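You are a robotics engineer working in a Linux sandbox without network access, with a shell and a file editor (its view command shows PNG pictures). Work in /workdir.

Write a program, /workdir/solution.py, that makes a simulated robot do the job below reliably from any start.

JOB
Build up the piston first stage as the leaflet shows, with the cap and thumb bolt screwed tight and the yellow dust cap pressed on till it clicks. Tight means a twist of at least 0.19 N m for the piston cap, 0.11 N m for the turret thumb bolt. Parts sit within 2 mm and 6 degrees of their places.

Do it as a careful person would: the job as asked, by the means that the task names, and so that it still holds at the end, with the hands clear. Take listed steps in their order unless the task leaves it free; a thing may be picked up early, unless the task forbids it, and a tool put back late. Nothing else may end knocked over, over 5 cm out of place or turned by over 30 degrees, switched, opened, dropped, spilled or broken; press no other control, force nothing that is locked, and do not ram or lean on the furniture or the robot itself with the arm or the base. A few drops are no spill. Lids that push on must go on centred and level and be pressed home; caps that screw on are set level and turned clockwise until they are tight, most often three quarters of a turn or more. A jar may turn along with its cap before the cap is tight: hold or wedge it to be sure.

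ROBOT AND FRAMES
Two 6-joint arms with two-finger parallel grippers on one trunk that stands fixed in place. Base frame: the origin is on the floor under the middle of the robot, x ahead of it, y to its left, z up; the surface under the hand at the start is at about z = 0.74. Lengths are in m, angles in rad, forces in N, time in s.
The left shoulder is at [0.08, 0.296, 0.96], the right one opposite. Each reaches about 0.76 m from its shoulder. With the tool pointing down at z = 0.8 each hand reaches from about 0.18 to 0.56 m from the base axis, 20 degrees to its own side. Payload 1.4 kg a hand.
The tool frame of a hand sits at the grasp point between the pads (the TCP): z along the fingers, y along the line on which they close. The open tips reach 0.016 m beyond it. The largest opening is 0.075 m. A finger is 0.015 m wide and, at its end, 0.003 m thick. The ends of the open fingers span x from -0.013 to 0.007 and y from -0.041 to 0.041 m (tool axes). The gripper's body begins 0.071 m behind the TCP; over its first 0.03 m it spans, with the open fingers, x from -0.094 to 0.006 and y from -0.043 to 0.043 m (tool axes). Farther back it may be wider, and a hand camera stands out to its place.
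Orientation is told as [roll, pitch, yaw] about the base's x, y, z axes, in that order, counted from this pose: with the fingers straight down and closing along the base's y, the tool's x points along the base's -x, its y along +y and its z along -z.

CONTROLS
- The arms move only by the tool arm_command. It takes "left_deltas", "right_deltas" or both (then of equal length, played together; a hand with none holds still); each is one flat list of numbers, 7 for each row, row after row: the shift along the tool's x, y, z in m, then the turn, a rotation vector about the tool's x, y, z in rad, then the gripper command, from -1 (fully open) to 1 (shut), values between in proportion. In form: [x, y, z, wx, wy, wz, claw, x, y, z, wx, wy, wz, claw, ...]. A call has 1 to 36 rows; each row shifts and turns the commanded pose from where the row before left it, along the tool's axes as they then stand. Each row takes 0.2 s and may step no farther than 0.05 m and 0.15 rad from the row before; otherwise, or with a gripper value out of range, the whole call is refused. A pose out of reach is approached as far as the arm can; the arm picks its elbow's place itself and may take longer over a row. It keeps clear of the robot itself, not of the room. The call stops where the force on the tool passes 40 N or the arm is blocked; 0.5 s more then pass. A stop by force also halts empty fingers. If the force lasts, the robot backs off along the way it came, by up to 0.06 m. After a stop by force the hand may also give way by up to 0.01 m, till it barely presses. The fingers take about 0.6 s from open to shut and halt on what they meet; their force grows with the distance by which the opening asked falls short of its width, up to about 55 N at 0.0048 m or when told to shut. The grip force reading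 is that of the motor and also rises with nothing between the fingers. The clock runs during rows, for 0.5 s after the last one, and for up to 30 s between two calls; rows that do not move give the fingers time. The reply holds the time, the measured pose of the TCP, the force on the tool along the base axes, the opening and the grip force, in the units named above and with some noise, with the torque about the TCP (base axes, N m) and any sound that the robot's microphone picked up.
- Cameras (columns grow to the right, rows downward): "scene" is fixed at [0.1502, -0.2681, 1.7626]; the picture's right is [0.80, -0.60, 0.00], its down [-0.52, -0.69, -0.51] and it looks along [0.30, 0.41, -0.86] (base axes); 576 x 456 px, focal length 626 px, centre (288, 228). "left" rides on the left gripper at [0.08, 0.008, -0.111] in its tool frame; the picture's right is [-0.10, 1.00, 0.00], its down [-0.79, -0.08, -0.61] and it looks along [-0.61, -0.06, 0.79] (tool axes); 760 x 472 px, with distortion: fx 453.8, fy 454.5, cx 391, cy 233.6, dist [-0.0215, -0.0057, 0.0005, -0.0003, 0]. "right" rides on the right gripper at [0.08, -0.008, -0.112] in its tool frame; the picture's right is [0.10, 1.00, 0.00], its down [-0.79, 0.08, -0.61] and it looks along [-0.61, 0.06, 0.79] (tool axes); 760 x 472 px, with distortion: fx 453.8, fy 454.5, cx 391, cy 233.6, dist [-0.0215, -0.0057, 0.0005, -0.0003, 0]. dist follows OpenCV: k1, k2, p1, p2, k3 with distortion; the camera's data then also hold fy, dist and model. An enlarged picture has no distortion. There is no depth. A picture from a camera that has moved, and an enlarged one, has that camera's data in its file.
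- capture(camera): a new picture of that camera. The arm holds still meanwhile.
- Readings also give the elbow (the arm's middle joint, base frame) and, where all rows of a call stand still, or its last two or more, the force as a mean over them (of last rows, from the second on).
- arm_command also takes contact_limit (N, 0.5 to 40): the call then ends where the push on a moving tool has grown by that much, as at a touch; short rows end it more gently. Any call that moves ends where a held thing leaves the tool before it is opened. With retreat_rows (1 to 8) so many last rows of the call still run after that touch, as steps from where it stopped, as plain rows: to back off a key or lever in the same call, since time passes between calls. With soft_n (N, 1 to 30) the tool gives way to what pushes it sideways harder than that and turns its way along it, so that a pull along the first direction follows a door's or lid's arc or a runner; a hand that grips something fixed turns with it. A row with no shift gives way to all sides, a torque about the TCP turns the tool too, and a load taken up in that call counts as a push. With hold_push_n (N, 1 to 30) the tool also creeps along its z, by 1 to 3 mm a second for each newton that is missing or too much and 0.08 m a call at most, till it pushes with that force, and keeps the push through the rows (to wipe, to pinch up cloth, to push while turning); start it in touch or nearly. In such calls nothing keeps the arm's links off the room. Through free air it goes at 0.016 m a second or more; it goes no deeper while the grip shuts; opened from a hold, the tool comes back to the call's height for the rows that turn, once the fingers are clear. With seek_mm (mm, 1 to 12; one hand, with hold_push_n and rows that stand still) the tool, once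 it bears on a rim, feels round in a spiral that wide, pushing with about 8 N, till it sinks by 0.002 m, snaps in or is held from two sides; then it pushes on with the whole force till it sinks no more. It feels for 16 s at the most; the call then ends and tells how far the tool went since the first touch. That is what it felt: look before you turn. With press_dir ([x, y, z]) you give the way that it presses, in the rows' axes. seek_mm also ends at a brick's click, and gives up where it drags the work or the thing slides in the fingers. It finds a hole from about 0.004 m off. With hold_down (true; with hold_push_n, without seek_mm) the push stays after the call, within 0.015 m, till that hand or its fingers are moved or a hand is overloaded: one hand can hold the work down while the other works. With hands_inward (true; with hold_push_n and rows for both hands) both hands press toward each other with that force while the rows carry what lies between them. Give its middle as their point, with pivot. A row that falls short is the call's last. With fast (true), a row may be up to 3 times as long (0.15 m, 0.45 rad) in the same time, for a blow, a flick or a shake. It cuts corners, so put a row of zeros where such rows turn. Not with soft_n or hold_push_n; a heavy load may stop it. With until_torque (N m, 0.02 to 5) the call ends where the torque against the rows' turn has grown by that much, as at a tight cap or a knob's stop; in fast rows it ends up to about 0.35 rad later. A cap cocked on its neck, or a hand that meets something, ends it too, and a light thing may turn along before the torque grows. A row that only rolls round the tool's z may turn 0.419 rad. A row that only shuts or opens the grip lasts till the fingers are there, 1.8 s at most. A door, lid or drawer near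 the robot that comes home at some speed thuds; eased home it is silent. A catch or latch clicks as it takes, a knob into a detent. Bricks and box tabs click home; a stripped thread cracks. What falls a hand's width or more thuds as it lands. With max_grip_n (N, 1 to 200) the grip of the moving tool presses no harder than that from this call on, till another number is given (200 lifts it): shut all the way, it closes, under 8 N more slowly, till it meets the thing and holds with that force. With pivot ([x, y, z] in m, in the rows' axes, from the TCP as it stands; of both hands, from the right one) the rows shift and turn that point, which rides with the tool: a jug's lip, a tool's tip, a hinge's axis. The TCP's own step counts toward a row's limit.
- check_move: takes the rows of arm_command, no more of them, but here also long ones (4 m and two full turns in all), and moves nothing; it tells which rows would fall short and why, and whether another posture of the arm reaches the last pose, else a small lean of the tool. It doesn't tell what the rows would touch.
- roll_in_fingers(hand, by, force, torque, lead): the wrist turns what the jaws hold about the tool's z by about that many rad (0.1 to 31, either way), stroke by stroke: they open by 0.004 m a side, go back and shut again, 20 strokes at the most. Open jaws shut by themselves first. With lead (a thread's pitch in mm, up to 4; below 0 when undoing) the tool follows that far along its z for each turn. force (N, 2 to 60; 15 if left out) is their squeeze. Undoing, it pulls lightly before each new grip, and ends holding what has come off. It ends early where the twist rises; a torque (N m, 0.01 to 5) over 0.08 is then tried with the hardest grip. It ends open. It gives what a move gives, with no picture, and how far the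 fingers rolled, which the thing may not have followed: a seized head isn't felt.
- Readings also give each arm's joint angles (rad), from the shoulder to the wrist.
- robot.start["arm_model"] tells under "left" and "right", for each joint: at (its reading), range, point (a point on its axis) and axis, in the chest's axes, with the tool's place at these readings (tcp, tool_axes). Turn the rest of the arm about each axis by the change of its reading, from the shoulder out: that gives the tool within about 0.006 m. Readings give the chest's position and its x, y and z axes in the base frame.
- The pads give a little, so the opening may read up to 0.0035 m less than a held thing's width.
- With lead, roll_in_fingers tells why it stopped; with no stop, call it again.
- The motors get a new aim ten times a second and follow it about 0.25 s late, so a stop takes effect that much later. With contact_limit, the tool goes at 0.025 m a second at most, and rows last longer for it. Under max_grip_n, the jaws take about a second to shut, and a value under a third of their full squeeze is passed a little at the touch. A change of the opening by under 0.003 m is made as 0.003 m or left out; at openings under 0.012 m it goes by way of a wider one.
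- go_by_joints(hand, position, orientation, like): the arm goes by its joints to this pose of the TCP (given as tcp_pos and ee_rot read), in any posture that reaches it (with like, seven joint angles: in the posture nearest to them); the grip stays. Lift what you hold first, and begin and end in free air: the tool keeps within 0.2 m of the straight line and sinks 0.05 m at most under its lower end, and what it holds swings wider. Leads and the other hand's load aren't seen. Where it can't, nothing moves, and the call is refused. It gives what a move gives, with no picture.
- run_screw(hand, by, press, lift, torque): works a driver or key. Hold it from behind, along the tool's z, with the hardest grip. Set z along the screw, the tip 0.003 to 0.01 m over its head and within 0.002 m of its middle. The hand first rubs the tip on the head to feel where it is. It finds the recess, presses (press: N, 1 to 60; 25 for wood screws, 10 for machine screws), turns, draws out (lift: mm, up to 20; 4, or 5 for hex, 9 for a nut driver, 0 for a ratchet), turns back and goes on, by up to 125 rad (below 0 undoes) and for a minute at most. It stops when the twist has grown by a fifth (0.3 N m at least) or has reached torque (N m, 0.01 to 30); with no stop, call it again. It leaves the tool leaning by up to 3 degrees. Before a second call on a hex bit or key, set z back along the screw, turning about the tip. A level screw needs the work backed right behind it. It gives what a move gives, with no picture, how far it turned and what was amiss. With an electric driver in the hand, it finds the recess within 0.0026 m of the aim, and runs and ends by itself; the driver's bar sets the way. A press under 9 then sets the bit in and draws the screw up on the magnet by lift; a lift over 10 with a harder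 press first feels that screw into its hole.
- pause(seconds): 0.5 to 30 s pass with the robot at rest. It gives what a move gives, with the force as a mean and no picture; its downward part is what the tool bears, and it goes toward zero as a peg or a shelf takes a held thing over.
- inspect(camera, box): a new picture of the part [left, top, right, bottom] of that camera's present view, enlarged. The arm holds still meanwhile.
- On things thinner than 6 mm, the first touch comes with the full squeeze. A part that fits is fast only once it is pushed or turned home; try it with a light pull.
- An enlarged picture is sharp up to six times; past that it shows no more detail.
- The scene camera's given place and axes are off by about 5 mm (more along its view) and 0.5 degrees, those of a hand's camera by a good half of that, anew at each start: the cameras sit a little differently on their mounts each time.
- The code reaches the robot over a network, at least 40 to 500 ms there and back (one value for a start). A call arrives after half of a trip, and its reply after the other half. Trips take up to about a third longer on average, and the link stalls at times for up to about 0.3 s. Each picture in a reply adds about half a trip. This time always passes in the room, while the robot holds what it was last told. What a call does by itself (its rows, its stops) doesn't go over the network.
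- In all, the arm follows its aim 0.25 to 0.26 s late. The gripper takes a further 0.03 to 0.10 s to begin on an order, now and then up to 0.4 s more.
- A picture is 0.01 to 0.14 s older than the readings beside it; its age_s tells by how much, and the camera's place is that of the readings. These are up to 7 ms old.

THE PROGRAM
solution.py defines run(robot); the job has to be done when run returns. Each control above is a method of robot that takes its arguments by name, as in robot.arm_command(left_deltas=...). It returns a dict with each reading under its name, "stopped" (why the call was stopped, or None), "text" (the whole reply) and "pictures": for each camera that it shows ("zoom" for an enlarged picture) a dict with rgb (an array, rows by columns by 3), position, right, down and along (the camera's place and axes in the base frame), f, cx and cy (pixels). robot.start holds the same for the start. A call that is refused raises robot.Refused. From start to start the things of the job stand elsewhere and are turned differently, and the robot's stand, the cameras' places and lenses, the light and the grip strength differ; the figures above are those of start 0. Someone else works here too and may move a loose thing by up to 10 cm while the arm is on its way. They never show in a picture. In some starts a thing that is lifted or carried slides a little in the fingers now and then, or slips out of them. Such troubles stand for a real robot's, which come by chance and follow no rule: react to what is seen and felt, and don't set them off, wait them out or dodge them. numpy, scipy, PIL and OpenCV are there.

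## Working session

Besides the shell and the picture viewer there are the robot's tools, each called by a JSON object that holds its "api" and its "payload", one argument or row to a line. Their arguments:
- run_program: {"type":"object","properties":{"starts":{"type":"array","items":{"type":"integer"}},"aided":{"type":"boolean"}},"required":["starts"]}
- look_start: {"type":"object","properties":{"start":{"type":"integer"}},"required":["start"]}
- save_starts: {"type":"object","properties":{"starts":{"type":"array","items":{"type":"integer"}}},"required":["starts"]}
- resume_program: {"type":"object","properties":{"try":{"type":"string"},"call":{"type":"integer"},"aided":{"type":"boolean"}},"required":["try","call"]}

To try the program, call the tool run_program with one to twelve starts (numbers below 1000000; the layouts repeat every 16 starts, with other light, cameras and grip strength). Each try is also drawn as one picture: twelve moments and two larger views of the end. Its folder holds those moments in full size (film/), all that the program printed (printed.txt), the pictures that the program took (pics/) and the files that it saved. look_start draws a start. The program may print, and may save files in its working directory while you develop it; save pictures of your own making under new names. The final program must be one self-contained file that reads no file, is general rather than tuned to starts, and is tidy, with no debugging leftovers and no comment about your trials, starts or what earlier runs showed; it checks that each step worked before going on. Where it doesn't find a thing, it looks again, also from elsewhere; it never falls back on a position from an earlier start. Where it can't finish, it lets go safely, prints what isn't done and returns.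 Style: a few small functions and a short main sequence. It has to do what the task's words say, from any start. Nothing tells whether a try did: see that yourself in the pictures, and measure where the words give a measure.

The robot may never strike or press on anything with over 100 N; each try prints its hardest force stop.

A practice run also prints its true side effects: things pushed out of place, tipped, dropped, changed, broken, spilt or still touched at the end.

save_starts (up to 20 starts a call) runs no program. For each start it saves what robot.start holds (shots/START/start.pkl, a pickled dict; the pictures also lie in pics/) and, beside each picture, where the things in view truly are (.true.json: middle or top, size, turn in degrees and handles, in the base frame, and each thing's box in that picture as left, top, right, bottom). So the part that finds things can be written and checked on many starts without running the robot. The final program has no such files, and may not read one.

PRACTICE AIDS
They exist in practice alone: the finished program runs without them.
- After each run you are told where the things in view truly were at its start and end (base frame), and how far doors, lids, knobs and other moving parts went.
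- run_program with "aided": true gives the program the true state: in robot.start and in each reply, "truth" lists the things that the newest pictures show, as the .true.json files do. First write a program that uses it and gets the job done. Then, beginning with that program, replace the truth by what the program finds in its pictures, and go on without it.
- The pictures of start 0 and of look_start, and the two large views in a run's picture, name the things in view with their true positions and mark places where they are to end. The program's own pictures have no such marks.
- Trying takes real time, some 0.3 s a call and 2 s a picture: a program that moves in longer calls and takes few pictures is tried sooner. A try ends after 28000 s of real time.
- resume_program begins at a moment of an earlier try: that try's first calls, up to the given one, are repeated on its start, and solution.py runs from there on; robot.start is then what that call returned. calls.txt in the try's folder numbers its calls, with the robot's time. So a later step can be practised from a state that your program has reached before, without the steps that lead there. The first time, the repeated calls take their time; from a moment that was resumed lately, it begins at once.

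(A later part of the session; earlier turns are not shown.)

```bash
cd /workdir/dev/src; cat a_geom.py b_shapes.py
```

```text
"""Builds up the piston first stage: seat, shim, spring, piston, cap, washer, turret, thumb bolt, dust cap.

Poses are 4 x 4 matrices in the site frame: its origin lies on the job board under the body's axis, the inlet
points along -x. Things are found by fitting the outlines of their known shapes to the edges in a picture.
"""
from contextlib import suppress
from dataclasses import dataclass

import cv2
import numpy as np
from numpy.linalg import inv, norm
from scipy.optimize import least_squares
from scipy.spatial.transform import Rotation

MM, DEG = 0.001, np.pi / 180
X, Y, Z = np.eye(3)


class Trouble(Exception):
    """A step did not work."""


class NoWay(Trouble):
    """A move is not possible; nothing has moved."""


class Stopped(Trouble):
    """A move ended early."""


# ---------------------------------------------------------------- geometry

def rot(vector):
    return cv2.Rodrigues(np.array(vector, float))[0]


def frame(axes=np.eye(3), origin=(0, 0, 0)):
    pose = np.eye(4)
    pose[:3, :3], pose[:3, 3] = axes, origin
    return pose


def shift(vector):
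    return frame(origin=vector)


def turn(vector, about=(0, 0, 0)):
    return frame(rot(vector), about - rot(vector) @ about)


def rotvec(pose):
    return Rotation.from_matrix(pose[:3, :3]).as_rotvec()


def apply(pose, points):
    return points @ pose[:3, :3].T + pose[:3, 3]


def apply_each(poses, points):
    return np.einsum('nij,kj->nki', poses[:, :3, :3], points) + poses[:, None, :3, 3]


def unit(vectors):
    return vectors / (norm(vectors, axis=-1, keepdims=True) + 1e-12)


def swing(start, end):
    """The shortest turn that takes one direction into another."""
    axis = np.cross(start, end)
    return unit(axis) * np.arctan2(norm(axis), start @ end)


def polyline(corners, step, weight):
    """Outline points along a chain of corners: place, direction and weight of each."""
    rows = []
    for a, b in zip(corners, corners[1:]):
        count = max(1, int(norm(b - a) / step))
        share = (np.arange(count)[:, None] + 0.5) / count
        rows.append(np.c_[a + share * (b - a), np.tile([*unit(b - a), weight], (count, 1))])
    return np.vstack(rows)


# ---------------------------------------------------------------- solids

class Section:
    """The signed distance to a polygon that is given in mm."""

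    def __init__(self, corners, cell):
        corners = np.array(corners, float)
        self.cell, self.low, self.high = cell * MM, (corners.min(0) - 6) * MM, (corners.max(0) + 6) * MM
        filled = np.zeros(((self.high - self.low) / self.cell + 2).astype(int)[::-1], np.uint8)
        cv2.fillPoly(filled, [np.round((corners * MM - self.low) / self.cell).astype(np.int32)], 1)
        outer, inner = (cv2.distanceTransform(mask, cv2.DIST_L2, 5) for mask in (1 - filled, filled))
        self.grid = (outer - inner + filled) * self.cell

    def distance(self, u, v):
        near_u, near_v = np.clip(u, self.low[0], self.high[0]), np.clip(v, self.low[1], self.high[1])
        column, row = ((w - low) / self.cell + 0.5 for w, low in zip((near_u, near_v), self.low))
        return self.grid[row.astype(int), column.astype(int)] + np.hypot(u - near_u, v - near_v)


class Turned:
    """A solid of revolution. Its section runs anticlockwise as (radius, height, how plainly that rim shows).

    A weight below zero marks a rim that only stands for the grain of the surface, like the coils of a spring.
    """

    def __init__(self, *corners):
        table = np.array([(*corner, 1)[:3] for corner in corners], float)
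        self.corners, self.weights = table[:, :2] * MM, table[:, 2]
        (self.radius, self.height), self.size = self.corners.max(0), norm(self.corners, axis=1).max()
        self.rims = np.vstack([np.insert(self.corners, 1, 0, axis=1) @ rot(k * np.pi / 6 * Z) for k in range(12)])
        self.section = Section(np.c_[np.where(table[:, 0] > 0, table[:, 0], -3), table[:, 1]], 0.1)

    def distance(self, points):
        return self.section.distance(np.hypot(points[..., 0], points[..., 1]), points[..., 2])

    def outline(self, eye, step):
        rows, sides = [], np.roll(self.corners, -1, 0) - self.corners
        for k, ((r, z), (dr, dz)) in enumerate(zip(self.corners, sides)):
            if r == 0:
                continue
            angle = np.linspace(0, 2 * np.pi, max(10, int(2 * np.pi * r / step)), endpoint=False)
            c, s, zero = np.cos(angle), np.sin(angle), 0 * angle
            before, after = (b * (eye[0] * c + eye[1] * s - r) > a * (eye[2] - z) for a, b in sides[[k - 1, k]])
            convex = sides[k - 1, 0] * dz > sides[k - 1, 1] * dr
            weight = np.where(before & after, self.weights[k], (before != after) & convex)
            rows.append(np.c_[r * c, r * s, z + zero, -s, c, zero, weight])
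            grazing = (r + dr / dz * (eye[2] - z)) / np.hypot(*eye[:2]) if dz > 1.4 * MM else 1
            if abs(grazing) < 1:
                for a in np.arctan2(eye[1], eye[0]) + np.arccos(grazing) * np.array([1, -1]):
                    rows.append(polyline(np.array([[r, 0, z], [r + dr, 0, z + dz]]) @ rot(a * Z).T, step, 1))
        return np.vstack(rows)


class Block:
    """A box between two corners that are given in mm; its outline is the rim of its top."""

    def __init__(self, low, high, weight=0):
        self.low, self.high, self.weight = np.array(low) * MM, np.array(high) * MM, weight
        self.size, self.height = norm(np.maximum(-self.low, self.high)), self.high[2]

    def distance(self, points):
        beyond = np.maximum(self.low - points, points - self.high)
        return norm(np.maximum(beyond, 0), axis=-1) + np.minimum(beyond.max(-1), 0)

    def outline(self, eye, step):
        (x0, y0, _), (x1, y1, z) = self.low, self.high
        corners = np.array([[x0, y0, z], [x1, y0, z], [x1, y1, z], [x0, y1, z], [x0, y0, z]])
        return polyline(corners, 2 * step, self.weight)


class Gripper:
    """A hand in its tool frame: two flat fingers, and balls for the palm, the wrist and the camera."""

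    SIDE = np.array([(7, 16), (-4, 16), (-25, -15), (-38, -30), (-54, -39), (-94, -44), (-94, -58), (14, -58),
                     (8, -12)])
    SECTION = Section(SIDE, 0.5)
    EDGE = np.array([(-26.7, 0, -13.7), (-5.7, 0, 14.3), (5.8, 0, 14.6), (7, 2.3, 14), (8, 6.6, -14.2),
                     (10.5, 14.2, -39.4)]) * MM
    BALLS = np.array([(-68, 22, -85, 28), (-68, -22, -85, 28), (-16, 22, -85, 28), (-16, -22, -85, 28),
                      (-44, 0, -130, 40), (-44, 0, -180, 42), (-44, 0, -235, 45), (40, 0, -135, 18),
                      (91, 0, -125, 17)]) * MM
    SPINE = np.linspace([0, 0, 0], [-0.055, 0, -0.24], 7)

    def __init__(self, gap):
        self.gap = gap

    @staticmethod
    def thickness(z):
        return np.interp(z, [-58 * MM, -12 * MM, 16 * MM], [22 * MM, 7.5 * MM, 3 * MM])

    def distance(self, points):
        x, y, z = np.moveaxis(points, -1, 0)
        across = np.abs(y) - self.gap / 2
        fingers = np.maximum(self.SECTION.distance(x, z), np.maximum(-across, across - self.thickness(z)))
        return np.min([fingers] + [norm(points - ball[:3], axis=-1) - ball[3] for ball in self.BALLS], axis=0)

    def outline(self, eye, step):
        return np.vstack([polyline((self.EDGE + self.gap / 2 * Y) * [1, side, 1], step, 1) for side in (1, -1)])

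    def probes(self, load=None):
        """Balls (x, y, z, radius) that stand for the hand and its load where their room is checked."""
        rim = np.insert(self.SIDE[[5, 4, 3, 2, 1, 0, 8, 7]], 1, 0, axis=1) * MM
        x, _, z = np.vstack([rim, polyline(rim, 9 * MM, 0)[:, :3]]).T
        balls = [np.c_[x, side * (self.gap / 2 + depth), z, 0 * x]
                 for side in (1, -1) for depth in (0 * z, self.thickness(z))]
        if load:
            balls.append(np.insert(apply(load.pose, load.solid.rims[::2]), 3, 0, axis=1))
        balls = np.vstack(balls + [self.BALLS])
        balls[:, 3] += 0.03 * np.hypot(balls[:, 0], balls[:, 2] - 0.016)
        return balls


@dataclass(eq=False)
class Thing:
    """A solid at a pose."""
    solid: object
    pose: np.ndarray

    def distance(self, points):
        return self.solid.distance(apply(inv(self.pose), points))


def ring(outer, inner, height, bevel, inner_bevel):
    return Turned((inner + inner_bevel, 0), (outer - bevel, 0, 0), (outer, bevel), (outer, height - bevel),
                  (outer - bevel, height), (inner + inner_bevel, height), (inner, height - inner_bevel),
                  (inner, inner_bevel))


# ---------------------------------------------------------------- the things of the job

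SHAPES = {
    'seat': Turned((0, 0), (5.3, 0), (5.9, .6, .3), (5.9, 15.3, .2), (5.35, 16), (0, 16)),
    'shim': ring(14.6, 9.4, 3, .6, .5),
    'spring': Turned((10.8, .8, 0), (12, 0, 0), (13.15, .8, 0), (13.45, 1.6, 0),
                     *[(13.45, z, -1) for z in (4, 9, 14, 19, 24)], (13.45, 26.4, 0), (13.15, 27.2, 0),
                     (12, 28, 0), (10.8, 27.2, 0), (10.3, 26.4, 0), (10.3, 1.6, 0)),
    'piston': Turned((0, 0), (5.4, 0), (5.8, .4), (5.85, 30, .3), (8.5, 33), (8.5, 35.2), (16.1, 35.2, .5), (16.45, 35.5),
                     (16.45, 38.55), (16.45, 41.3), (16.45, 44), (15.55, 45), (2.85, 45), (2.85, 40, 0), (0, 40)),
    'cap': Turned((17.5, 0), (20.1, 0), (20.4, .3), (20.45, 16, 0), (21.4, 17.5, 0), (21.4, 49.5, 0), (20.4, 51, 0),
                  (20.4, 55), (18, 57, .5), (7.95, 57, .2), (7.95, 81.5), (7.3, 82), (4.5, 82), (4.5, 70, 0), (0, 70),
                  (0, 51), (17, 51, 0), (17, .5, 0)),
    'washer': ring(17, 8.3, 3, .5, .6),
    'turret': ring(18.5, 8.25, 22, .8, .8),
    'bolt': Turned((0, 0), (3.2, 0, .5), (3.9, .8, .5), (3.9, 11, .3), (12, 11, .3), (12.9, 12, .3), (12.9, 23.5, 0),
                   (11.5, 25), (0, 25)),
    'dust': Turned((11.8, 0), (14.2, 0), (14.2, 15.5, .5), (14.2, 16.8), (14.2, 18.7), (12.9, 20), (0, 20), (0, 16),
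                   (11.8, 16, 0)),
    'body': Turned((0, 19), (11, 19, 0), (11, 34.6, 0), (14, 34.6, 0), (20.45, 39.2), (20.45, 67.2), (20.05, 68.1),
                   (16.55, 69.3, .7), (16.6, 77.25), (16.05, 78), (8.95, 77.8, .3), (9, 84.95, .6), (8.2, 86, .7),
                   (7, 86), (6.45, 85), (6.45, 50, 0), (0, 50)),
    'inlet': Turned((0, 18), (8.6, 18, 0), (9.15, 25, 0), (15.65, 25, 0), (16.45, 27.5, 0), (16.65, 34.9, 0),
                    (15.55, 38.5, .7), (10.5, 39.35), (10.4, 50.35, 0), (9.25, 52.7, .5), (6.85, 52.7), (4.8, 52.25),
                    (0, 52.25)),
}
INLET = frame(rot(-90 * DEG * Y), 50.7 * MM * Z)
PLATE = Thing(Block((-49.6, -64.7, 0), (49.6, 64.7, 19.1), 0.5), frame())
BOARD = Thing(Block((-165, -280, -11), (115, 280, 0), 0.3), frame())
TABLE = Thing(Block((-900, -900, -200), (900, 900, -11)), frame())
LEAFLET = Thing(Block((0, -320, -50), (200, 320, 310)), frame(rot(24 * DEG * Y), (0.136, 0, -0.011)))
BODY = [Thing(SHAPES['body'], frame()), Thing(SHAPES['inlet'], INLET), PLATE]
FIXTURES = [Thing(Turned((0, 0), (r, 0), (r, z), (0, z)), shift([x * MM, y * MM, 0]))
            for x, y, r, z in ((5, 135, 11, 20), (0, -135, 9, 12), (-100, 125, 11, 3), (-95, 190, 12, 9),
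                               (-100, -125, 12, 9))]
```

```bash
cd /workdir/dev/src; cat c_vision.py
```

```text
# ---------------------------------------------------------------- pictures

def camera_pose(picture):
    axes = Rotation.from_matrix(np.c_[picture['right'], picture['down'], picture['along']]).as_matrix()
    return frame(axes, picture['position'])


class View:
    """An enlarged picture, the pose of its camera and the hands that may hide something in it."""

    def __init__(self, picture, pose, hands):
        self.rgb, self.pose, self.hands = picture['rgb'], pose, hands
        self.focal, self.centre = picture['f'], np.array([picture['cx'], picture['cy']]) - 0.5
        self.size = np.array(self.rgb.shape[1::-1])
        smooth = cv2.GaussianBlur(16 * np.sqrt(self.rgb.astype(np.float32) + 8), (0, 0), 1.1)
        self.slopes = [cv2.Sobel(smooth, cv2.CV_32F, k, 1 - k, scale=1 / 8) for k in (1, 0)]
        self.maps = {}

    def pixels(self, points):
        local = apply(inv(self.pose), points)
        return self.centre + self.focal * local[..., :2] / np.maximum(local[..., 2:], 0.01)

    def scale(self, point):
        """Pixels per metre at a point."""
        return self.focal / max(apply(inv(self.pose), point)[2], 0.05)

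    def sees(self, points, things):
        pixels = self.pixels(points)
        seen = ((pixels > 3) & (pixels < self.size - 4)).all(-1)
        rays = unit(self.pose[:3, 3] - points)
        steps = np.linspace(0.7, 15, 56) ** 2 * MM
        steps = steps[steps < norm(self.pose[:3, 3] - points.mean(0)) - 0.04, None]
        for thing in [*things, *self.hands]:
            if thing.distance(points.mean(0) + rays.mean(0) * steps).min() < np.ptp(points, axis=0).max():
                seen[seen] = thing.distance(points[seen, None] + rays[seen, None] * steps).min(1) > -0.1 * MM
        return seen

    def outline(self, things, others=(), grain=False, spacing=6):
        """The visible outline of things: place, direction and weight of its points."""
        rows = []
        for thing in things:
            local = thing.solid.outline(apply(inv(thing.pose), self.pose[:3, 3]),
                                        spacing / self.scale(thing.pose[:3, 3]))
            local = local[(local[:, 6] != 0) if grain else (local[:, 6] > 0)]
            rows.append(np.c_[apply(thing.pose, local[:, :3]), local[:, 3:6] @ thing.pose[:3, :3].T, abs(local[:, 6])])
        rows = np.vstack(rows)
        rows = rows[self.sees(rows[:, :3], [*things, *others])]
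        pixels = self.pixels(rows[:, :3])
        crowd = np.exp(-2.5 * ((pixels[:, None] - pixels) ** 2).sum(2) / spacing ** 2) @ rows[:, 6]
        rows[:, 6] /= np.maximum(crowd / 1.5, 1)
        return rows

    def clutter(self, thing):
        """How much of a band round a thing shows edges."""
        pixels, gap = self.pixels(apply(thing.pose, thing.solid.rims)), 0.002 * self.scale(thing.pose[:3, 3])
        mask = cv2.fillConvexPoly(np.ones(self.size[::-1], np.uint8), cv2.convexHull(pixels.astype(np.int32)), 0)
        band = np.abs(cv2.distanceTransform(mask, cv2.DIST_L2, 3) - 1.2 * gap - 2) < 0.8 * gap
        power = np.maximum(np.sqrt(sum((slope[band] ** 2).sum(1) for slope in self.slopes)) - 2, 0)
        return (power / (power + 3)).sum() / max(band.sum(), 1)

    def normals(self, points, directions):
        pixels = self.pixels(points)
        return pixels, unit(self.pixels(points + 1e-4 * directions) - pixels)[:, ::-1] * [1, -1]

    def nearest_edges(self, pixels, normals, width):
        """For each pixel, how far along its normal the likeliest edge lies, and how likely that is."""
        steps = np.arange(-int(3 * width) - 2, int(3 * width) + 3)
        where = (pixels[:, None] + steps[:, None] * normals[:, None]).astype(np.float32)
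        gx, gy = (cv2.remap(slope, where, None, cv2.INTER_LINEAR) for slope in self.slopes)
        nx, ny = normals.T[:, :, None, None]
        across, along = norm(gx * nx + gy * ny, axis=2), norm(gx * ny - gy * nx, axis=2)
        a, b, c = across[:, :-2], across[:, 1:-1], across[:, 2:]
        power = np.maximum(b - 2 * along[:, 1:-1] - 0.6, 0) * (b >= a) * (b > c)
        offset = steps[1:-1] + 0.5 * (a - c) / np.minimum(a - 2 * b + c, -1e-6) * (power > 0)
        likely = power / (power + 2) * np.exp(-0.5 * (offset / width) ** 2)
        best = np.arange(len(pixels)), likely.argmax(1)
        return offset[best], likely[best]

    def edge_maps(self, cell):
        """Edge strength in eight directions, over cells of that many pixels."""
        if cell not in self.maps:
            gx, gy = self.slopes
            xx, xy, yy = (gx * gx).sum(2), (gx * gy).sum(2), (gy * gy).sum(2)
            power = np.maximum(np.sqrt(np.hypot(xx - yy, 2 * xy)) - 0.8, 0)
            angle = np.arctan2(2 * xy, xx - yy)
            maps = []
            for k in range(8):
                edges = power / (power + 2) * np.maximum(np.cos(angle - k * np.pi / 4), 0) ** 3
                edges = cv2.dilate(edges.astype(np.float32), np.ones((cell | 1, cell | 1), np.uint8))
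                edges = cv2.resize(edges, None, fx=1 / cell, fy=1 / cell, interpolation=cv2.INTER_AREA)
                maps.append(np.pad(edges - 0.5 * cv2.blur(edges, (9, 9)), 1))
            self.maps[cell] = np.array(maps)
        return self.maps[cell]


def move(things, motion):
    for thing in things:
        thing.pose = motion @ thing.pose


def search(views, things, others, spans):
    """The shift, within these spans (vectors), that best lays the things' outline on edges, and its score."""
    count, scale = (20, 7)[len(spans) - 2], views[0].scale(things[0].pose[:3, 3])
    step = np.clip(norm(spans[0]) * scale / count, 2, 12) / scale
    steps = [np.arange(-int(norm(span) / step), int(norm(span) / step) + 1) * step for span in spans]
    shifts = np.stack(np.meshgrid(*steps), -1).reshape(-1, len(spans)) @ unit(np.array(spans))
    scores = np.zeros(len(shifts))
    for view in views:
        rows = view.outline(things, others, grain=True)
        rows = rows[::1 + len(rows) // 160]
        if len(rows) < 10:
            continue
        cell = int(np.clip(round(step * view.scale(things[0].pose[:3, 3])), 2, 12))
        maps, (_, normals) = view.edge_maps(cell), view.normals(rows[:, :3], rows[:, 3:6])
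        layer = np.round(np.arctan2(normals[:, 1], normals[:, 0]) * 8 / np.pi).astype(int) % 8
        cells = (view.pixels(rows[:, :3] + shifts[:, None]) + 0.5) / cell + 1
        cells = np.clip(cells, 0, np.array(maps.shape[:0:-1]) - 1).astype(int)
        scores += maps[layer, cells[..., 1], cells[..., 0]] @ rows[:, 6] / rows[:, 6].sum() / len(views)
    return shift(shifts[scores.argmax()]), scores.max()


def fit(views, things, others, slack, width, least=15):
    """The motion, within about slack (3 shifts, 3 turns), that lays the things' outline on the views' edges.

    Also gives the share of the outline, or of that least number of its points, that then lies on an edge.
    """
    centre, slack, state = things[0].pose[:3, 3], np.array(slack), np.zeros(6)
    motion, score = frame(), 0
    for k, width in enumerate(np.r_[np.geomspace(width, 1.2, 8), 1.2]):
        if k % 4 == 0 and k < 8:
            moved = [Thing(thing.solid, motion @ thing.pose) for thing in things]
            outlines, origin = [view.outline(moved, others) for view in views], inv(motion)
        normal, target, found, total = np.diag(slack ** -2.0), -state / slack ** 2, 0, 0
        for view, rows in zip(views, outlines):
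            if len(rows) < 10:
                continue
            points = apply(motion @ origin, rows[:, :3])
            pixels, normals = view.normals(points, rows[:, 3:6] @ (motion @ origin)[:3, :3].T)
            offset, likely = view.nearest_edges(pixels, normals, width)
            slope = np.stack([((view.pixels(points + 1e-5 * axis) - pixels) * normals).sum(1) * 1e5
                              for axis in (X, Y, Z)], 1)
            slope = np.c_[slope, np.cross(points - centre - state[:3], slope)]
            weight = likely * rows[:, 6] / (2 * width) ** 2
            normal, target = normal + slope.T @ (weight[:, None] * slope), target + slope.T @ (weight * offset)
            found, total = found + likely @ rows[:, 6], total + rows[:, 6].sum()
        state += np.linalg.solve(normal, target)
        motion, score = shift(state[:3]) @ turn(state[3:], centre), found / max(total, least)
    return motion, score


def register(view, things, others, reach, tilt):
    """Corrects the view's camera pose by things whose places are known."""
    view.pose = inv(search([view], things, others, reach * view.pose[:3, :2].T)[0]) @ view.pose
    for width in (np.clip(reach * view.scale(things[0].pose[:3, 3]) / 5, 5, 20), 4):
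        motion, score = fit([view], things, others, [reach] * 3 + [tilt] * 3, width, 100)
        view.pose = inv(motion) @ view.pose
    return score
```

```bash
cd /workdir/dev/src; cat d_arm.py e_cell.py
```

```text
# ---------------------------------------------------------------- arms

DOWN = np.diag([-1.0, 1, -1])
OPEN = 0.075
UPPER_ARM, FOREARM, WRIST, REACH = 0.264, np.array([0.245, 0, 0.06]), 0.074, np.array([0.044, 0, 0.1663])
LIMITS = np.array([[-2.0, -1.4, 0.7, -1.52, -1.45, -1.98], [2.0, 2.0, 2.95, 1.52, 1.45, 1.98]])
FRICTION = np.array([[-4, -20, -13, -12, -11, -9], [4, 13, 14, 9, 11, 9]]) * 0.001
STIFFNESS = np.array([80, 80, 80, 10, 10, 10])
MIDDLE = np.array([0, 0.5, 1.4, 1.0, 0, 0])
MODEL_SLACK = np.array([0.05] * 6 + [0.015] * 6 + [0.012, 0.012, 0.005])


def forward(q):
    """The tool's pose, seen from the shoulder's foot, for swing, shoulder, elbow, wrist pitch, wrist yaw and roll."""
    upper, fore, wrist = (rot(angle * Y) for angle in np.cumsum(q[1:4] - [0, np.pi / 2, np.pi / 2]))
    axes = wrist @ rot(q[4] * X) @ rot(q[5] * Z) @ DOWN
    origin = 0.02 * X + UPPER_ARM * upper[:, 2] + fore @ FOREARM - WRIST * wrist[:, 2] + axes @ REACH
    return frame(rot(q[0] * Z)) @ frame(axes, origin)


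def backward(poses):
    """The joint angles for a pose or for many; not-a-number beyond the arm's length."""
    x, y, z = np.moveaxis(poses[..., :3, 3] - poses[..., :3, :3] @ REACH, -1, 0)
    heading, axes = np.arctan2(y, x), np.moveaxis(poses[..., :3, :3] @ DOWN, (-2, -1), (0, 1))
    across = np.cos(heading) * axes[1] - np.sin(heading) * axes[0]
    pitch = np.arctan2(np.cos(heading) * axes[0, 2] + np.sin(heading) * axes[1, 2], axes[2, 2])
    out, up, length = np.hypot(x, y) - 0.02 + WRIST * np.sin(pitch), z + WRIST * np.cos(pitch), norm(FOREARM)
    cosine = (out ** 2 + up ** 2 - UPPER_ARM ** 2 - length ** 2) / (2 * UPPER_ARM * length)
    bend = np.arccos(np.where(np.abs(cosine) < 1, cosine, np.nan))
    shoulder = np.arctan2(out, up) - np.arctan2(length * np.sin(bend), UPPER_ARM + length * cosine)
    elbow = bend + np.arctan2(FOREARM[2], FOREARM[0])
    return np.stack([heading, shoulder, elbow, pitch + np.pi - shoulder - elbow,
                     np.arcsin(np.clip(-across[2], -1, 1)), np.arctan2(across[0], across[1])], -1)


def margin(q):
    """How far joint angles are from the nearest limit."""
    return np.nan_to_num(np.minimum(q - LIMITS[0], LIMITS[1] - q).min(-1), nan=-1)


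def rows_between(a, b, length, angle):
    """In how many steps of that length and angle the tool gets from one pose to another."""
    return max(norm(b[:3, 3] - a[:3, 3]) / length, norm(rotvec(inv(a) @ b)) / angle)


class Camera:
    def __init__(self, robot, name):
        self.robot, self.name, self.lens = robot, name, robot.start['pictures'][name]
        self.mount = camera_pose(self.lens)

    def camera(self):
        return self.mount

    def picture(self, point, span):
        """An enlarged picture that shows about span metres round a point."""
        size = np.array(self.lens['rgb'].shape[1::-1])
        x, y, depth = apply(inv(self.camera()), point)
        zoom = np.clip(size[1] * depth / (self.lens['f'] * span), 1.02, 6)
        half = size / zoom / 2
        middle = [self.lens['cx'], self.lens['cy']] + self.lens['f'] * np.array([x, y]) / max(depth, 0.01)
        middle = np.clip(middle, half + 1, size - half - 1)
        box = np.r_[middle - half, middle + half].tolist()
        return self.robot.inspect(camera=self.name, box=box)['pictures']['zoom']


class Arm(Camera):
    """An arm and its camera. Joint angles are the motors' readings; pose() corrects them by what was seen."""

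    def __init__(self, robot, name, side):
        super().__init__(robot, name)
        self.side, self.foot = side, shift([0.06, 0.3 * side, 0.96])
        self.base, self.errors, self.sightings = frame(), np.zeros(15), []
        self.read(robot.start)
        self.mount = inv(self.pose()) @ self.mount
        self.aim, self.sag, self.asked, self.load = self.q, np.zeros(6), OPEN, None

    def read(self, reply):
        axes = Rotation.from_euler('xyz', reply[self.name + '_ee_rot']).as_matrix() @ DOWN
        self.q = backward(inv(self.foot) @ frame(axes, reply[self.name + '_tcp_pos']))
        self.gap = reply[self.name + '_grip_width']

    def pose(self, q=None, errors=None):
        q, errors = self.q if q is None else q, self.errors if errors is None else errors
        return self.base @ self.foot @ shift(errors[12:]) @ forward(q + errors[:6] + errors[6:12] * (q - MIDDLE))

    def joints(self, pose):
        true = backward(inv(self.base @ self.foot @ shift(self.errors[12:])) @ pose)
        return MIDDLE + (true - self.errors[:6] - MIDDLE) / (1 + self.errors[6:12])

    def camera(self):
        return self.pose() @ self.mount

    def hand(self):
        return Thing(Gripper(self.gap), self.pose())

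    def learn(self, camera, point):
        """Refits the arm's errors, given where its camera truly was while it looked at a point."""
        tool = camera @ inv(self.mount)
        self.sightings = [old for old in self.sightings if np.abs(old[0] - self.q).max() > 0.15]
        self.sightings.append((self.q, tool, point))

        def misses(errors):
            wrong = [(self.pose(q, errors) @ inv(tool), point) for q, tool, point in self.sightings]
            return np.concatenate([np.r_[(apply(w, point) - point) / MM, rotvec(w) / 0.006] for w, point in wrong]
                                  + [errors / MODEL_SLACK])

        self.errors = least_squares(misses, self.errors, x_scale=MODEL_SLACK, max_nfev=5).x

    def jump(self, q):
        """Goes by the joints to these angles, which also settles where the motors aim."""
        pose = self.foot @ forward(q)
        angles = Rotation.from_matrix(pose[:3, :3] @ DOWN).as_euler('xyz')
        self.read(self.robot.go_by_joints(hand=self.name, position=pose[:3, 3].tolist(), orientation=angles.tolist()))
        self.aim = q

    def play(self, aims, **options):
        """Sends the motors through these aims, a row each at the least. Returns the last reply."""
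        rows, command = [], forward(self.aim)
        for start, end in zip([self.aim, *aims], aims):
            count = 1 + int(rows_between(forward(start), forward(end), 0.044, 0.135))
            for aim in np.linspace(start, end, count + 1)[1:]:
                step = inv(command) @ forward(aim)
                rows.append(np.round([*step[:3, 3], *rotvec(step), 1 - 2 * self.asked / OPEN], 4))
                command = command @ frame(rot(rows[-1][3:6]), rows[-1][:3])
        for first in range(0, len(rows), 36):
            reply = self.robot.arm_command(**{self.name + '_deltas': np.ravel(rows[first:first + 36]).tolist()},
                                           **options)
            self.read(reply)
            if reply['stopped']:
                self.aim = self.q
                raise Stopped(f'the {self.name} arm was stopped: {reply["stopped"]}')
            if 'out of reach' in reply['text']:
                self.jump(self.q)
                raise Stopped(f'the {self.name} arm fell short')
        self.aim = backward(command)
        return reply

    def lag(self, rising):
        """By how much each joint trails its aim while its angle rises or falls."""
        return np.where(rising, FRICTION[1], FRICTION[0]) + self.sag

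    def follow(self, path, **options):
        """Follows joint angles, with aims that lead them by the lag."""
        aims, last, lag = [], self.q, self.aim - self.q
        for q in path:
            moves = np.abs(q - last) > 0.002
            lag, last = np.where(moves, self.lag(q > last), lag), np.where(moves, q, last)
            aims.append(last + lag)
        return self.play(aims, **options)

    def line(self, goal, step):
        """The joint angles along a straight line to a pose."""
        start = self.pose()
        count = 1 + int(rows_between(start, goal, step, 0.08))
        motion, angle = goal[:3, 3] - start[:3, 3], rotvec(inv(start) @ goal)
        path = self.joints(np.array([shift(share * motion) @ start @ turn(share * angle)
                                     for share in np.linspace(0, 1, count + 1)[1:]]))
        if margin(path).min() < -0.03:
            raise NoWay(f'the {self.name} arm cannot reach there')
        return path

    def slide(self, goal, step=0.01):
        self.follow(self.line(goal, step))

    def settle(self, goal, way, within):
        """Comes up to a pose along a way, with every joint moving, and again till it rests that near the line."""
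        q = self.line(goal, 1)[-1]
        back = self.joints(shift(-0.008 * way) @ goal) - q
        rising = back < -0.001
        back += np.where(rising, -1, 1) * [0.006, 0.008, 0.008, 0.008, 0.012, 0.012]
        for gain, slack in ((0.8, 1), (0.5, 1), (0.4, 1.2), (0.3, 1.4), (0.3, 1.7), (0.3, 2), (0.3, 2.5), (0.3, 3)):
            start, end = q + back + self.lag(~rising), q + self.lag(rising)
            self.play([start, start] + [end + share * (start - end) for share in (0.65, 0.35, 0.12, 0)])
            self.sag = np.clip(self.sag + gain * (q - self.q), -0.07, 0.07)
            miss = self.pose()[:3, 3] - goal[:3, 3]
            if norm(miss - 0.7 * (miss @ way) * way) < slack * within:
                break

    def creep(self, motion, push=0.005):
        """Goes on the way it came, with aims at most that far beyond the goal. Gives by how much it falls short."""
        way, goal, lag, beyond = unit(motion), shift(motion) @ self.pose(), self.aim - self.q, 0
        self.play(self.line(goal, 0.003) + lag)
        while (short := (goal - self.pose())[:3, 3] @ way) > 0.001 and beyond < push:
            beyond = min(beyond + max(short, 0.002), push)
            self.play([self.joints(shift(beyond * way) @ goal) + lag])
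        return short

    def load_up(self, force, point):
        """By how much the aims must lead the joints to press with that force at a point of the tool."""
        ways = [apply(self.pose(self.q + step) - self.pose(), point) for step in 1e-5 * np.eye(6)]
        return 1e5 * np.array(ways) @ force / STIFFNESS

    def grip(self, gap, force=None):
        self.asked = np.clip(gap, 0, OPEN)
        self.play([self.aim], **({'max_grip_n': force} if force else {}))
# ---------------------------------------------------------------- the work place

class Cell:
    """The robot, and what is known about the things round it."""

    def __init__(self, robot):
        self.scene, self.arms = Camera(robot, 'scene'), [Arm(robot, 'left', 1), Arm(robot, 'right', -1)]
        column = Turned((0, -200), (55, -200), (55, 120), (0, 120))
        self.trunk = [Thing(Block((-400, -450, 0), (170, 450, 874)), frame())]
        self.trunk += [Thing(column, arm.foot) for arm in self.arms]
        self.stack, self.loose, self.shunned = list(BODY), {}, {}

    def set_origin(self, point):
        """Puts the site frame's origin at this point of the frame used so far."""
        back = shift(-np.array(point))
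        move(self.trunk, back)
        self.scene.mount = back @ self.scene.mount
        for arm in self.arms:
            arm.base = back @ arm.base

    def other(self, arm):
        return self.arms[arm is self.arms[0]]

    def look(self, eye, point, span):
        picture = eye.picture(np.array(point), span)
        return View(picture, eye.camera(), [arm.hand() for arm in self.arms])

    def things(self, but=None):
        return [thing for thing in (*self.stack, *FIXTURES, *self.loose.values()) if thing is not but]

    def room(self, arm, poses, probes, but=None):
        """For each pose of a hand, how far its probes are from the nearest obstacle."""
        points, other = apply_each(poses, probes[:, :3]), self.other(arm).hand()
        radii = np.broadcast_to(probes[:, 3], points.shape[:2])
        spines = apply_each(poses, Gripper.SPINE)[:, :, None] - apply(other.pose, Gripper.SPINE)
        room = np.minimum(other.distance(points) - 0.03, points[..., 2] + 0.011)
        for thing in (BOARD, LEAFLET, *self.trunk):
            room = np.minimum(room, thing.distance(points))
        for thing in self.things(but):
            near = norm(points - thing.pose[:3, 3], axis=-1) < thing.solid.size + radii + 0.04
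            room[near] = np.minimum(room[near], thing.distance(points[near]))
        return np.minimum((room - radii).min(1), norm(spines, axis=-1).min((1, 2)) - 0.16)


def strain(arm, poses):
    """A cost that grows toward the joints' limits."""
    spare = margin(arm.joints(poses))
    return np.where(spare > 0, np.exp(-np.abs(spare) / 0.1), np.inf)


def travel(cell, arm, goal):
    """Takes the hand to a pose by its joints, as low as the obstacles allow."""
    ends, routes, probes = np.array([arm.q, arm.joints(goal)]), [], Gripper(arm.gap).probes(arm.load)
    if margin(ends[1]) < -0.03:
        raise NoWay(f'the {arm.name} arm cannot reach there')
    for height in (-1, 0.06, 0.1, 0.14, 0.18, 0.22, 0.27, 0.33):
        lifts = [max(height - arm.pose(q)[2, 3], 0) / norm(forward(q)[:2, 3]) for q in ends]
        over = np.clip(ends + np.outer(lifts, [0, -1, 0, 1, 0, 0]), *LIMITS)
        corners = [ends[0], *over, ends[1]]
        path = np.vstack([np.linspace(a, b, 2 + int(rows_between(forward(a), forward(b), 0.03, 0.11)))[1:]
                          for a, b in zip(corners, corners[1:]) if np.abs(a - b).max() > 0] or [ends[1]])
        fine = np.vstack([path, (path[1:] + path[:-1]) / 2])
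        room = cell.room(arm, np.array([arm.pose(q) for q in fine]), probes)
        routes.append((np.exp(-room / 0.006).sum() + 0.01 * len(path), room.min(), path))
    _, room, path = min(routes, key=lambda route: route[0])
    if room < -0.003:
        raise NoWay(f'no free way for the {arm.name} arm')
    arm.follow([*path[:-1], (path[-1] * 3 + path[max(len(path) - 2, 0)]) / 4, path[-1]])


def parking(arm):
    return np.array([0.45 * arm.side, -0.15, 1.75, 1.35, 0, 0])


def park(cell, arm):
    if np.abs(arm.q - parking(arm)).max() > 0.1:
        travel(cell, arm, arm.pose(parking(arm)))


def look_from(cell, arm, point, distance, heading, pitch):
    """Takes a camera to where it looks at a point, with the hand about so turned from the arm's line and so pitched."""
    bearing = np.arctan2(*(point - (arm.base @ arm.foot)[:3, 3])[1::-1])
    yaw, tilt, scale = np.mgrid[-1.6:1.61:0.2, -0.36:1.11:0.16, 0.85:1.2:0.15].reshape(3, -1)
    poses = np.tile(frame(), (len(yaw), 1, 1))
    poses[:, :3, :3] = Rotation.from_euler('yz', np.c_[-tilt, bearing + yaw]).as_matrix() @ DOWN
    ray = np.outer(scale * distance, rot(-0.45 * Y) @ Z) + arm.mount[:3, 3]
    poses[:, :3, 3] = point - np.einsum('nij,nj->ni', poses[:, :3, :3], ray)
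    costs = strain(arm, poses) + (yaw - heading) ** 2 + 2 * (tilt - pitch) ** 2 + 4 * (scale - 1) ** 2
    best = np.argsort(costs)[:200]
    costs = costs[best] + np.exp((0.03 - cell.room(arm, poses[best], Gripper(OPEN).probes())) / 0.01)
    for pose in poses[best[np.argsort(costs)[:30:3]]]:
        with suppress(NoWay):
            return travel(cell, arm, pose)
    raise NoWay(f'the {arm.name} camera cannot get to a view')


def calibrate(cell, arm):
    """Finds where the camera sits on the hand, and how the arm's readings differ from its true poses."""
    middle, seen = 0.05 * Z, 0
    for heading, pitch in ((0, 0.5), (-0.8, 0.2), (-0.4, 0.9), (0.5, 0.1), (0.9, 0.7), (0, 0.2), (0.4, 0.6)):
        look_from(cell, arm, middle, 0.27 if seen else 0.33, heading * arm.side, pitch)
        if not seen:
            view = cell.look(arm, arm.pose()[:3, 3], 0.07)
            fingers, view.hands = [arm.hand()], []
            view.pose = inv(search([view], fingers, [], 0.012 * view.pose[:3, :2].T)[0]) @ view.pose
            motion, score = fit([view], fingers, [], [0.004] * 3 + [0.005] * 3, 10)
            if score < 0.35:
                continue
            arm.mount = inv(motion @ arm.pose()) @ view.pose
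        view = cell.look(arm, middle, 0.16 if seen else 0.22)
        if register(view, BODY, [], *((0.02, 0.04) if seen else (0.055, 0.08))) > 0.3:
            arm.learn(view.pose, 0.08 * Z)
            seen += 1
        if seen == 5:
            break
    if seen < 3:
        raise Trouble(f'the {arm.name} camera did not find the body')
    park(cell, arm)


def set_up(robot):
    """Finds the body and calibrates both arms on it."""
    cell = Cell(robot)
    cell.set_origin((0.455, 0, 0.751))
    view = View(cell.scene.lens, cell.scene.mount, [arm.hand() for arm in cell.arms])
    cell.set_origin(search([view], [*BODY, BOARD], [], [0.16 * X, 0.16 * Y])[0][:3, 3])
    for arm in cell.arms:
        arm.jump(parking(arm))
    for arm in cell.arms:
        calibrate(cell, arm)
    return cell
```

```bash
cd /workdir/dev/src; cat f_plan.py g_find.py h_work.py i_fasten.py
```

```text
# ---------------------------------------------------------------- parts and grasps

SPINS = np.array([turn(angle * Z) for angle in np.arange(0, 360, 15) * DEG])


class Part:
    """A loose part. All lengths are given in mm.

    levels: where along the axis of its place it meets the stack, where it is let go and where it is home.
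    grips: for each, its height on the part, the radius there, how far the finger tips reach beyond it, and a cost.
    tilts: the angles at which its axis may rest; it is put down at one of the first two.
    """

    def __init__(self, name, squeeze, levels, grips, tilts, two_ended=False, axis=frame()):
        self.name, self.solid, self.squeeze, self.axis = name, SHAPES[name], squeeze, axis
        self.two_ended, self.tilts = two_ended, np.array(tilts) * DEG
        self.entry, self.free, self.home = np.array(levels) * MM
        self.middle, self.gap = self.solid.height / 2 * Z, 2 * self.solid.radius + 0.017
        self.flip = turn(np.pi * Y, self.middle)
        grasps = [(shift(height * MM * Z) @ frame(rot(-lean * Y) @ DOWN)
                   @ shift(-MM * np.array([1 + 2.5 * np.sin(lean), 0, 15.5 - depth])), 2 * radius * MM, cost)
                  for height, radius, depth, cost in grips for lean in np.arange(-180, 180, 7.5) * DEG]
        self.grasps, self.widths, self.costs = map(np.array, zip(*grasps))
        rims = np.array([apply(inv(grasp), self.solid.rims) for grasp in self.grasps])
        self.costs = self.costs + [0 if Gripper(width + 0.002).distance(points).min() > 0 else np.inf
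                                   for points, width in zip(rims, self.widths)]

    def at(self, level):
        return self.axis @ shift(level * Z)


PARTS = [
    Part('seat', 12, (86, 80, 58), [(13, 5.9, 4, 0)], (0, 90), two_ended=True),
    Part('shim', 12, (86, 81.5, 78), [(1.5, 14.6, 3.5, 0), (3, 14.6, 2.5, 1)], (0, 0, 25), two_ended=True),
    Part('spring', 15, (86, 81, 81), [(18, 13.5, 7, 0)], (0, 90), two_ended=True),
    Part('piston', 25, (86, 74, 74), [(40, 16.5, 5, 0), (20, 5.9, 5, 0.3)], (0, 73, 180)),
    Part('cap', 40, (119, 78, 69), [(45, 21.4, 10, 0), (33, 21.4, 10, 0)], (0, 90)),
    Part('washer', 12, (151, 130, 126), [(1.5, 17, 3.5, 0), (3, 17, 2.5, 1)], (0, 0, 25), two_ended=True),
    Part('turret', 25, (151, 129, 129), [(13, 18.5, 6, 0)], (0, 90, 25)),
    Part('bolt', 20, (151, 147, 140), [(18, 12.9, 5, 0)], (0, 90, 51, 180)),
    Part('dust', 15, (52.7, 45, 39.4), [(13, 14.2, 5, 0)], (0, 90, 25, 180), axis=INLET),
]


def holds(cell, arm, part, pose, away):
    """For each grasp of the part at a pose, and each spin about its axis: the hand's pose and a cost."""
    poses = pose @ SPINS[:, None] @ part.grasps
    costs = strain(arm, poses) + strain(arm, shift(away) @ poses) + part.costs + 0.6 * (1 + poses[..., 2, 2])
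    probes = Gripper(part.gap).probes()
    costs[(poses[..., 2, :3] @ probes[:, :3].T + poses[..., 2, 3:] - probes[:, 3]).min(-1) < -0.012] = np.inf
    left = np.isfinite(costs)
    room = cell.room(arm, poses[left], probes, but=cell.loose.get(part))
    costs[left] += np.where(room > -0.0005, np.exp(-room / 0.003), np.inf)
    return poses, costs


def resting(part, tilt, heading, middle):
    """The pose of the part, so tilted toward a heading, lowered onto what lies under its middle."""
    pose = frame(rot(heading * Z) @ rot(tilt * Y), (*middle[:2], 0)) @ shift(-part.middle)
    rims = apply(pose, part.solid.rims)
    ground = np.full(len(rims), -0.011)
    for thing in (BOARD, PLATE, *FIXTURES):
        under = thing.distance(rims * [1, 1, 0] + (thing.solid.height - MM) * Z) < 0
        ground[under] = np.maximum(ground[under], thing.solid.height)
    return shift((ground - rims[:, 2]).max() * Z) @ pose


def free_spots(cell, part):
    """The most open places on the board."""
    grid = np.mgrid[-0.125:0.07:0.01, -0.24:0.241:0.01, 0.002:0.003].reshape(3, -1).T
    room = np.min([np.minimum(thing.distance(grid), thing.distance(grid + 0.04 * Z))
                   for thing in cell.things(but=cell.loose.get(part))], axis=0)
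    room = np.minimum(room, 0.01 - np.maximum(BOARD.solid.low - grid, grid - BOARD.solid.high)[:, :2].max(1))
    spots = []
    while room.max() > part.solid.size / 2 + 0.004 and len(spots) < 5:
        spots.append(grid[room.argmax()])
        room[norm(grid - spots[-1], axis=1) < 0.1] = 0
    return spots


@dataclass
class Transfer:
    """One arm takes the part by a grasp and brings it to a pose on the board, or to its place if that is None."""
    cost: float
    arm: Arm
    grasp: int
    source: np.ndarray
    target: np.ndarray = None


def plan(cell, part):
    """The first transfer of the cheapest way to the part's place, with up to two rests on the board."""
    def table(pose, away=0.04 * Z):
        return np.array([holds(cell, arm, part, pose, away)[1].min(0) for arm in cell.arms])

    def best(costs, target=None):
        end, arm, grasp = np.unravel_index(costs.argmin(), costs.shape)
        return Transfer(costs.min(), cell.arms[arm], grasp, ends[end], target)

    pose = cell.loose[part].pose
    ends = [pose, pose @ part.flip][:1 + part.two_ended]
    start = np.array([table(end) for end in ends]) + cell.shunned.get(part, 0)
    goal = table(part.at(part.free), part.axis[:3, 2] * (part.entry + 0.02 - part.free))
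    options = [best(start + goal)]
    if options[0].cost < 1.5:
        return options[0]
    rests = [(tilt, heading, spot) for spot in free_spots(cell, part) for tilt in set(part.tilts[:2])
             for heading in np.arange(0, 360 if tilt else 1, 45) * DEG]
    tables = np.array([table(resting(part, *rest)) for rest in rests]) + 0.6
    last = (tables + goal).min((1, 2))
    onward = np.minimum(last, ((tables[:, None] + tables).min((2, 3)) + last).min(1))
    for (tilt, heading, spot), costs, rest in zip(rests, tables, onward):
        options.append(best(start + costs + rest, resting(part, tilt, heading, spot)))
        if tilt and pose[2, 2] < -0.5:
            early = resting(part, tilt + 22 * DEG, heading, spot)
            options.append(best(start + table(early) + rest + 1.5, early))
    choice = min(options, key=lambda option: option.cost)
    if np.isinf(choice.cost):
        raise Trouble(f'no way to take hold of the {part.name}')
    return choice


def best_hold(cell, arm, part, grasp, pose, away):
    """The hand's pose, seen from the part, with the spin that suits this pose of the part best."""
    poses, costs = holds(cell, arm, part, pose, away)
    if np.isinf(costs[:, grasp].min()):
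        raise Trouble(f'the {arm.name} hand has no room with the {part.name}')
    return inv(pose) @ poses[costs[:, grasp].argmin(), grasp]


# ---------------------------------------------------------------- finding the loose parts

def guesses(part, view, point):
    """The poses in which the part may rest with its middle on the line of sight to a point."""
    ray, poses = point - view.pose[:3, 3], {}
    for tilt in set(part.tilts):
        step = min(0.01 / part.solid.height, 0.35) / max(np.sin(tilt), 0.01)
        for heading in np.arange(0, np.pi if part.two_ended and tilt > 1 else 2 * np.pi, step):
            for height in (-0.005, 0.015, 0.035):
                pose = resting(part, tilt, heading, point + ray * (height - point[2]) / ray[2])
                middle = apply(pose, part.middle)
                pose = shift(point + ray * (middle - point)[2] / ray[2] - middle) @ pose
                poses[tilt, heading, round(middle[2] / 0.006)] = pose
    return list(poses.values())


def refine(view, part, pose, others):
    """Fits the pose of a loose part to a view. Gives how well it then matches, and the pose."""
    slack = [0.004, 0.004, 0.0005] + [0.003 if abs(pose[2, 2]) > 0.995 else 0.02] * 2 + [0.2]
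    away, trials = unit((pose - view.pose)[:3, 3] * [1, 1, 0]), []
    for offset in np.array([0 * X, away, -away, pose[:3, 2], -pose[:3, 2]])[:3 if abs(pose[2, 2]) > 0.7 else 5]:
        trial = Thing(part.solid, shift(0.0035 * offset) @ pose)
        for width in (7, 3):
            motion, score = fit([view], [trial], others, slack, width)
            move([trial], motion)
        trials.append((score - view.clutter(trial), trial.pose))
    return max(trials, key=lambda trial: trial[0])


def recognise(view, part, poses, others, reach):
    """The best fit of the part to a view, from any of these poses and up to that far beside them."""
    motions, scores = zip(*(search([view], [Thing(part.solid, pose)], others, [reach * X, reach * Y]) for pose in poses))
    fits = {k: refine(view, part, motions[k] @ poses[k], others) for k in np.argsort(scores)[-4:]}
    return fits[max(fits, key=lambda k: fits[k][0] + 2 * scores[k])]


# ---------------------------------------------------------------- taking and placing

def onto(pose, target):
    """The least motion that lays a pose's origin and axis on the target's."""
    return shift((target - pose)[:3, 3]) @ turn(swing(pose[:3, 2], target[:3, 2]), pose[:3, 3])


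def recheck(cell, arm, part, reach):
    """Looks whether a loose part lies about as it is thought to, and corrects its pose."""
    thing = cell.loose[part]
    middle, axis = apply(thing.pose, part.middle), thing.pose[:3, 2]
    view = cell.look(arm, middle, max(1.3 * part.solid.size + 2.5 * reach, 0.06))
    poses = [thing.pose] + (guesses(part, view, middle) if reach > 0.01 else [])
    score, pose = recognise(view, part, poses, cell.things(but=thing), reach)
    if score < 0.1:
        del cell.loose[part]
        raise Trouble(f'the {part.name} is not where it was')
    if part.two_ended and pose[:3, 2] @ axis < 0:
        pose = pose @ part.flip
    move([thing], onto(thing.pose, pose))
    if pose[:3, 2] @ axis < np.cos(15 * DEG):
        raise Trouble(f'the {part.name} lies at another angle')


def pick(cell, part, transfer):
    arm, thing = transfer.arm, cell.loose[part]
    thing.pose = transfer.source
    hold = best_hold(cell, arm, part, transfer.grasp, thing.pose, 0.04 * Z)
    closing = (thing.pose @ hold)[:3, 1]
    up = unit(Z - closing * closing[2])
    arm.grip(part.gap)
    travel(cell, arm, shift(0.04 * up) @ thing.pose @ hold)
    recheck(cell, arm, part, 0.016)
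    arm.settle(shift(0.014 * up) @ thing.pose @ hold, -up, 0.002)
    recheck(cell, arm, part, 0.005)
    if norm(np.cross((thing.pose @ hold - arm.pose())[:3, 3], up)) > 0.0015:
        arm.settle(shift(0.014 * up) @ thing.pose @ hold, -up, 0.001)
    arm.creep((thing.pose @ hold - arm.pose())[:3, 3] @ up * up, 0.002)
    arm.grip(0, part.squeeze)
    arm.load = Thing(part.solid, inv(hold))
    del cell.loose[part]
    arm.slide(shift(0.04 * Z) @ arm.pose())
    if not -0.004 < arm.gap - part.widths[transfer.grasp] < 0.003:
        raise Trouble(f'the {part.name} is not in the fingers')


def let_go(arm, part):
    """Opens the fingers and draws them up clear of the part."""
    arm.grip(part.gap)
    arm.load = None
    arm.slide(shift(0.035 * Z) @ arm.pose())


def set_down(cell, part, transfer):
    arm = transfer.arm
    goal = transfer.target @ best_hold(cell, arm, part, transfer.grasp, transfer.target, 0.04 * Z)
    travel(cell, arm, shift(0.03 * Z) @ goal)
    arm.settle(shift(0.01 * Z) @ goal, -Z, 0.003)
    arm.creep((goal[2, 3] - arm.pose()[2, 3] - 0.003) * Z)
    cell.loose[part] = Thing(part.solid, arm.pose() @ arm.load.pose)
    let_go(arm, part)


def two_views(cell, arm, held):
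    """Two views of the stack from different sides, the first from the hand that holds a thing if it sees the stack."""
    point, observer, views = held.pose[:3, 3] - 0.015 * held.pose[:3, 2], cell.other(arm), []
    for attempt in range(4):
        if attempt > 1:
            look_from(cell, observer, point, 0.3, -np.copysign(0.8, observer.q[5]), 0.3)
        view = cell.look(observer if attempt else arm, point, 0.14)
        if register(view, cell.stack, [held], 0.006, 0.012) > 0.3:
            views.append(view)
            if not attempt:
                held.pose = view.pose @ inv(arm.camera()) @ held.pose
        if len(views) == 2:
            return views
    raise Trouble('the cameras do not see the body')


def watch(cell, arm, part, reach=0.007):
    """The true pose of the part in this arm's hand."""
    held = Thing(part.solid, arm.pose() @ arm.load.pose)
    views = two_views(cell, arm, held)
    hand = held.pose @ inv(arm.load.pose)
    move([held], search(views, [held], cell.stack, part.axis[:3, [2, 0, 1]].T * [[0.007], [reach], [reach]])[0])
    for width in (10, 4):
        motion, score = fit(views, [held], cell.stack, [0.004] * 3 + [0.1] * 3, width)
        move([held], motion)
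    if score < 0.25:
        raise Trouble(f'the {part.name} is not seen in the fingers')
    arm.load.pose = inv(hand) @ held.pose
    return held.pose


def line_up(cell, arm, part, pose, level, within):
    """Brings the held part onto the axis of its place, at that level. Gives its pose there."""
    for _ in range(5):
        arm.settle(onto(pose, part.at(level)) @ arm.pose(), -part.axis[:3, 2], within)
        pose = watch(cell, arm, part)
        off = inv(part.at(level)) @ pose
        if norm(off[:2, 3]) < within and abs(off[2, 3]) < 0.002 and norm(off[:2, 2]) < 0.02:
            break
    return pose


def insert(cell, part, transfer):
    """Brings the held part into its place, as far as the level at which it is let go."""
    arm, out = transfer.arm, part.axis[:3, 2]
    hold = best_hold(cell, arm, part, transfer.grasp, part.at(part.free), out * (part.entry + 0.02 - part.free))
    if part.name in ('cap', 'bolt'):
        hold = best_stroke(cell, part, arm, [transfer.grasp])[1]
    park(cell, cell.other(arm))
    travel(cell, arm, part.at(part.entry + 0.016) @ hold)
    look_from(cell, cell.other(arm), part.at(part.entry)[:3, 3], 0.3, 0, 0.3)
    pose = watch(cell, arm, part)
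    for _ in range(4):
        pose = line_up(cell, arm, part, pose, part.entry + 0.003, 0.0005)
        for level in (max(part.entry - 0.005, part.free - 0.001), part.free - 0.001):
            arm.creep((part.at(level) - pose)[:3, 3] @ out * out)
            pose = watch(cell, arm, part, 0.002)
            if (pose - part.at(level))[:3, 3] @ out > 0.003:
                break
        else:
            return pose
    raise Trouble(f'the {part.name} does not go in')


# ---------------------------------------------------------------- screwing and pressing

def best_stroke(cell, part, arm, grasps=slice(None)):
    """The cost, the first hold and the angle of the best clockwise stroke on the part at its place."""
    poses, costs = (table[:, grasps] for table in holds(cell, arm, part, part.at(part.home), 0.04 * Z))
    options = []
    for count in range(1, 13):
        total = costs[(np.arange(24)[:, None] - np.arange(count)) % 24].max(1) + 6 / count
        best = np.unravel_index(total.argmin(), total.shape)
        options.append((total.min(), inv(part.at(part.home)) @ poses[best], (count - 1) * 15 * DEG))
    return min(options, key=lambda option: option[0])


def arc(arm, start, angle, sink=0.0):
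    """The joint angles that turn a hand clockwise about the body's axis."""
    return arm.joints(np.array([shift(-min(a / 0.3, 1) * sink * Z) @ turn(-a * Z) @ start
                                for a in np.linspace(0, angle, 2 + int(angle / 0.125))]))


def pinch_pose(cell, gap):
    """The arm and the pose in which its fingers span the dust cap's end and the back of the inlet's wheel."""
    poses = np.array([INLET @ turn(angle * Z) @ frame(np.c_[-side * Y, side * Z, -X], (0.025, side * 0.0015, 0.023 + gap / 2))
                      for angle in np.arange(-90, 91, 5) * DEG for side in (1, -1)])
    options = []
    for arm in cell.arms:
        room = cell.room(arm, poses, Gripper(gap).probes())
        costs = strain(arm, poses) + strain(arm, poses @ shift(-0.04 * Z)) + np.exp(-room / 0.001)
        options.append((costs.min(), arm, poses[costs.argmin()], room[costs.argmin()]))
    return min(options, key=lambda option: option[0])
```

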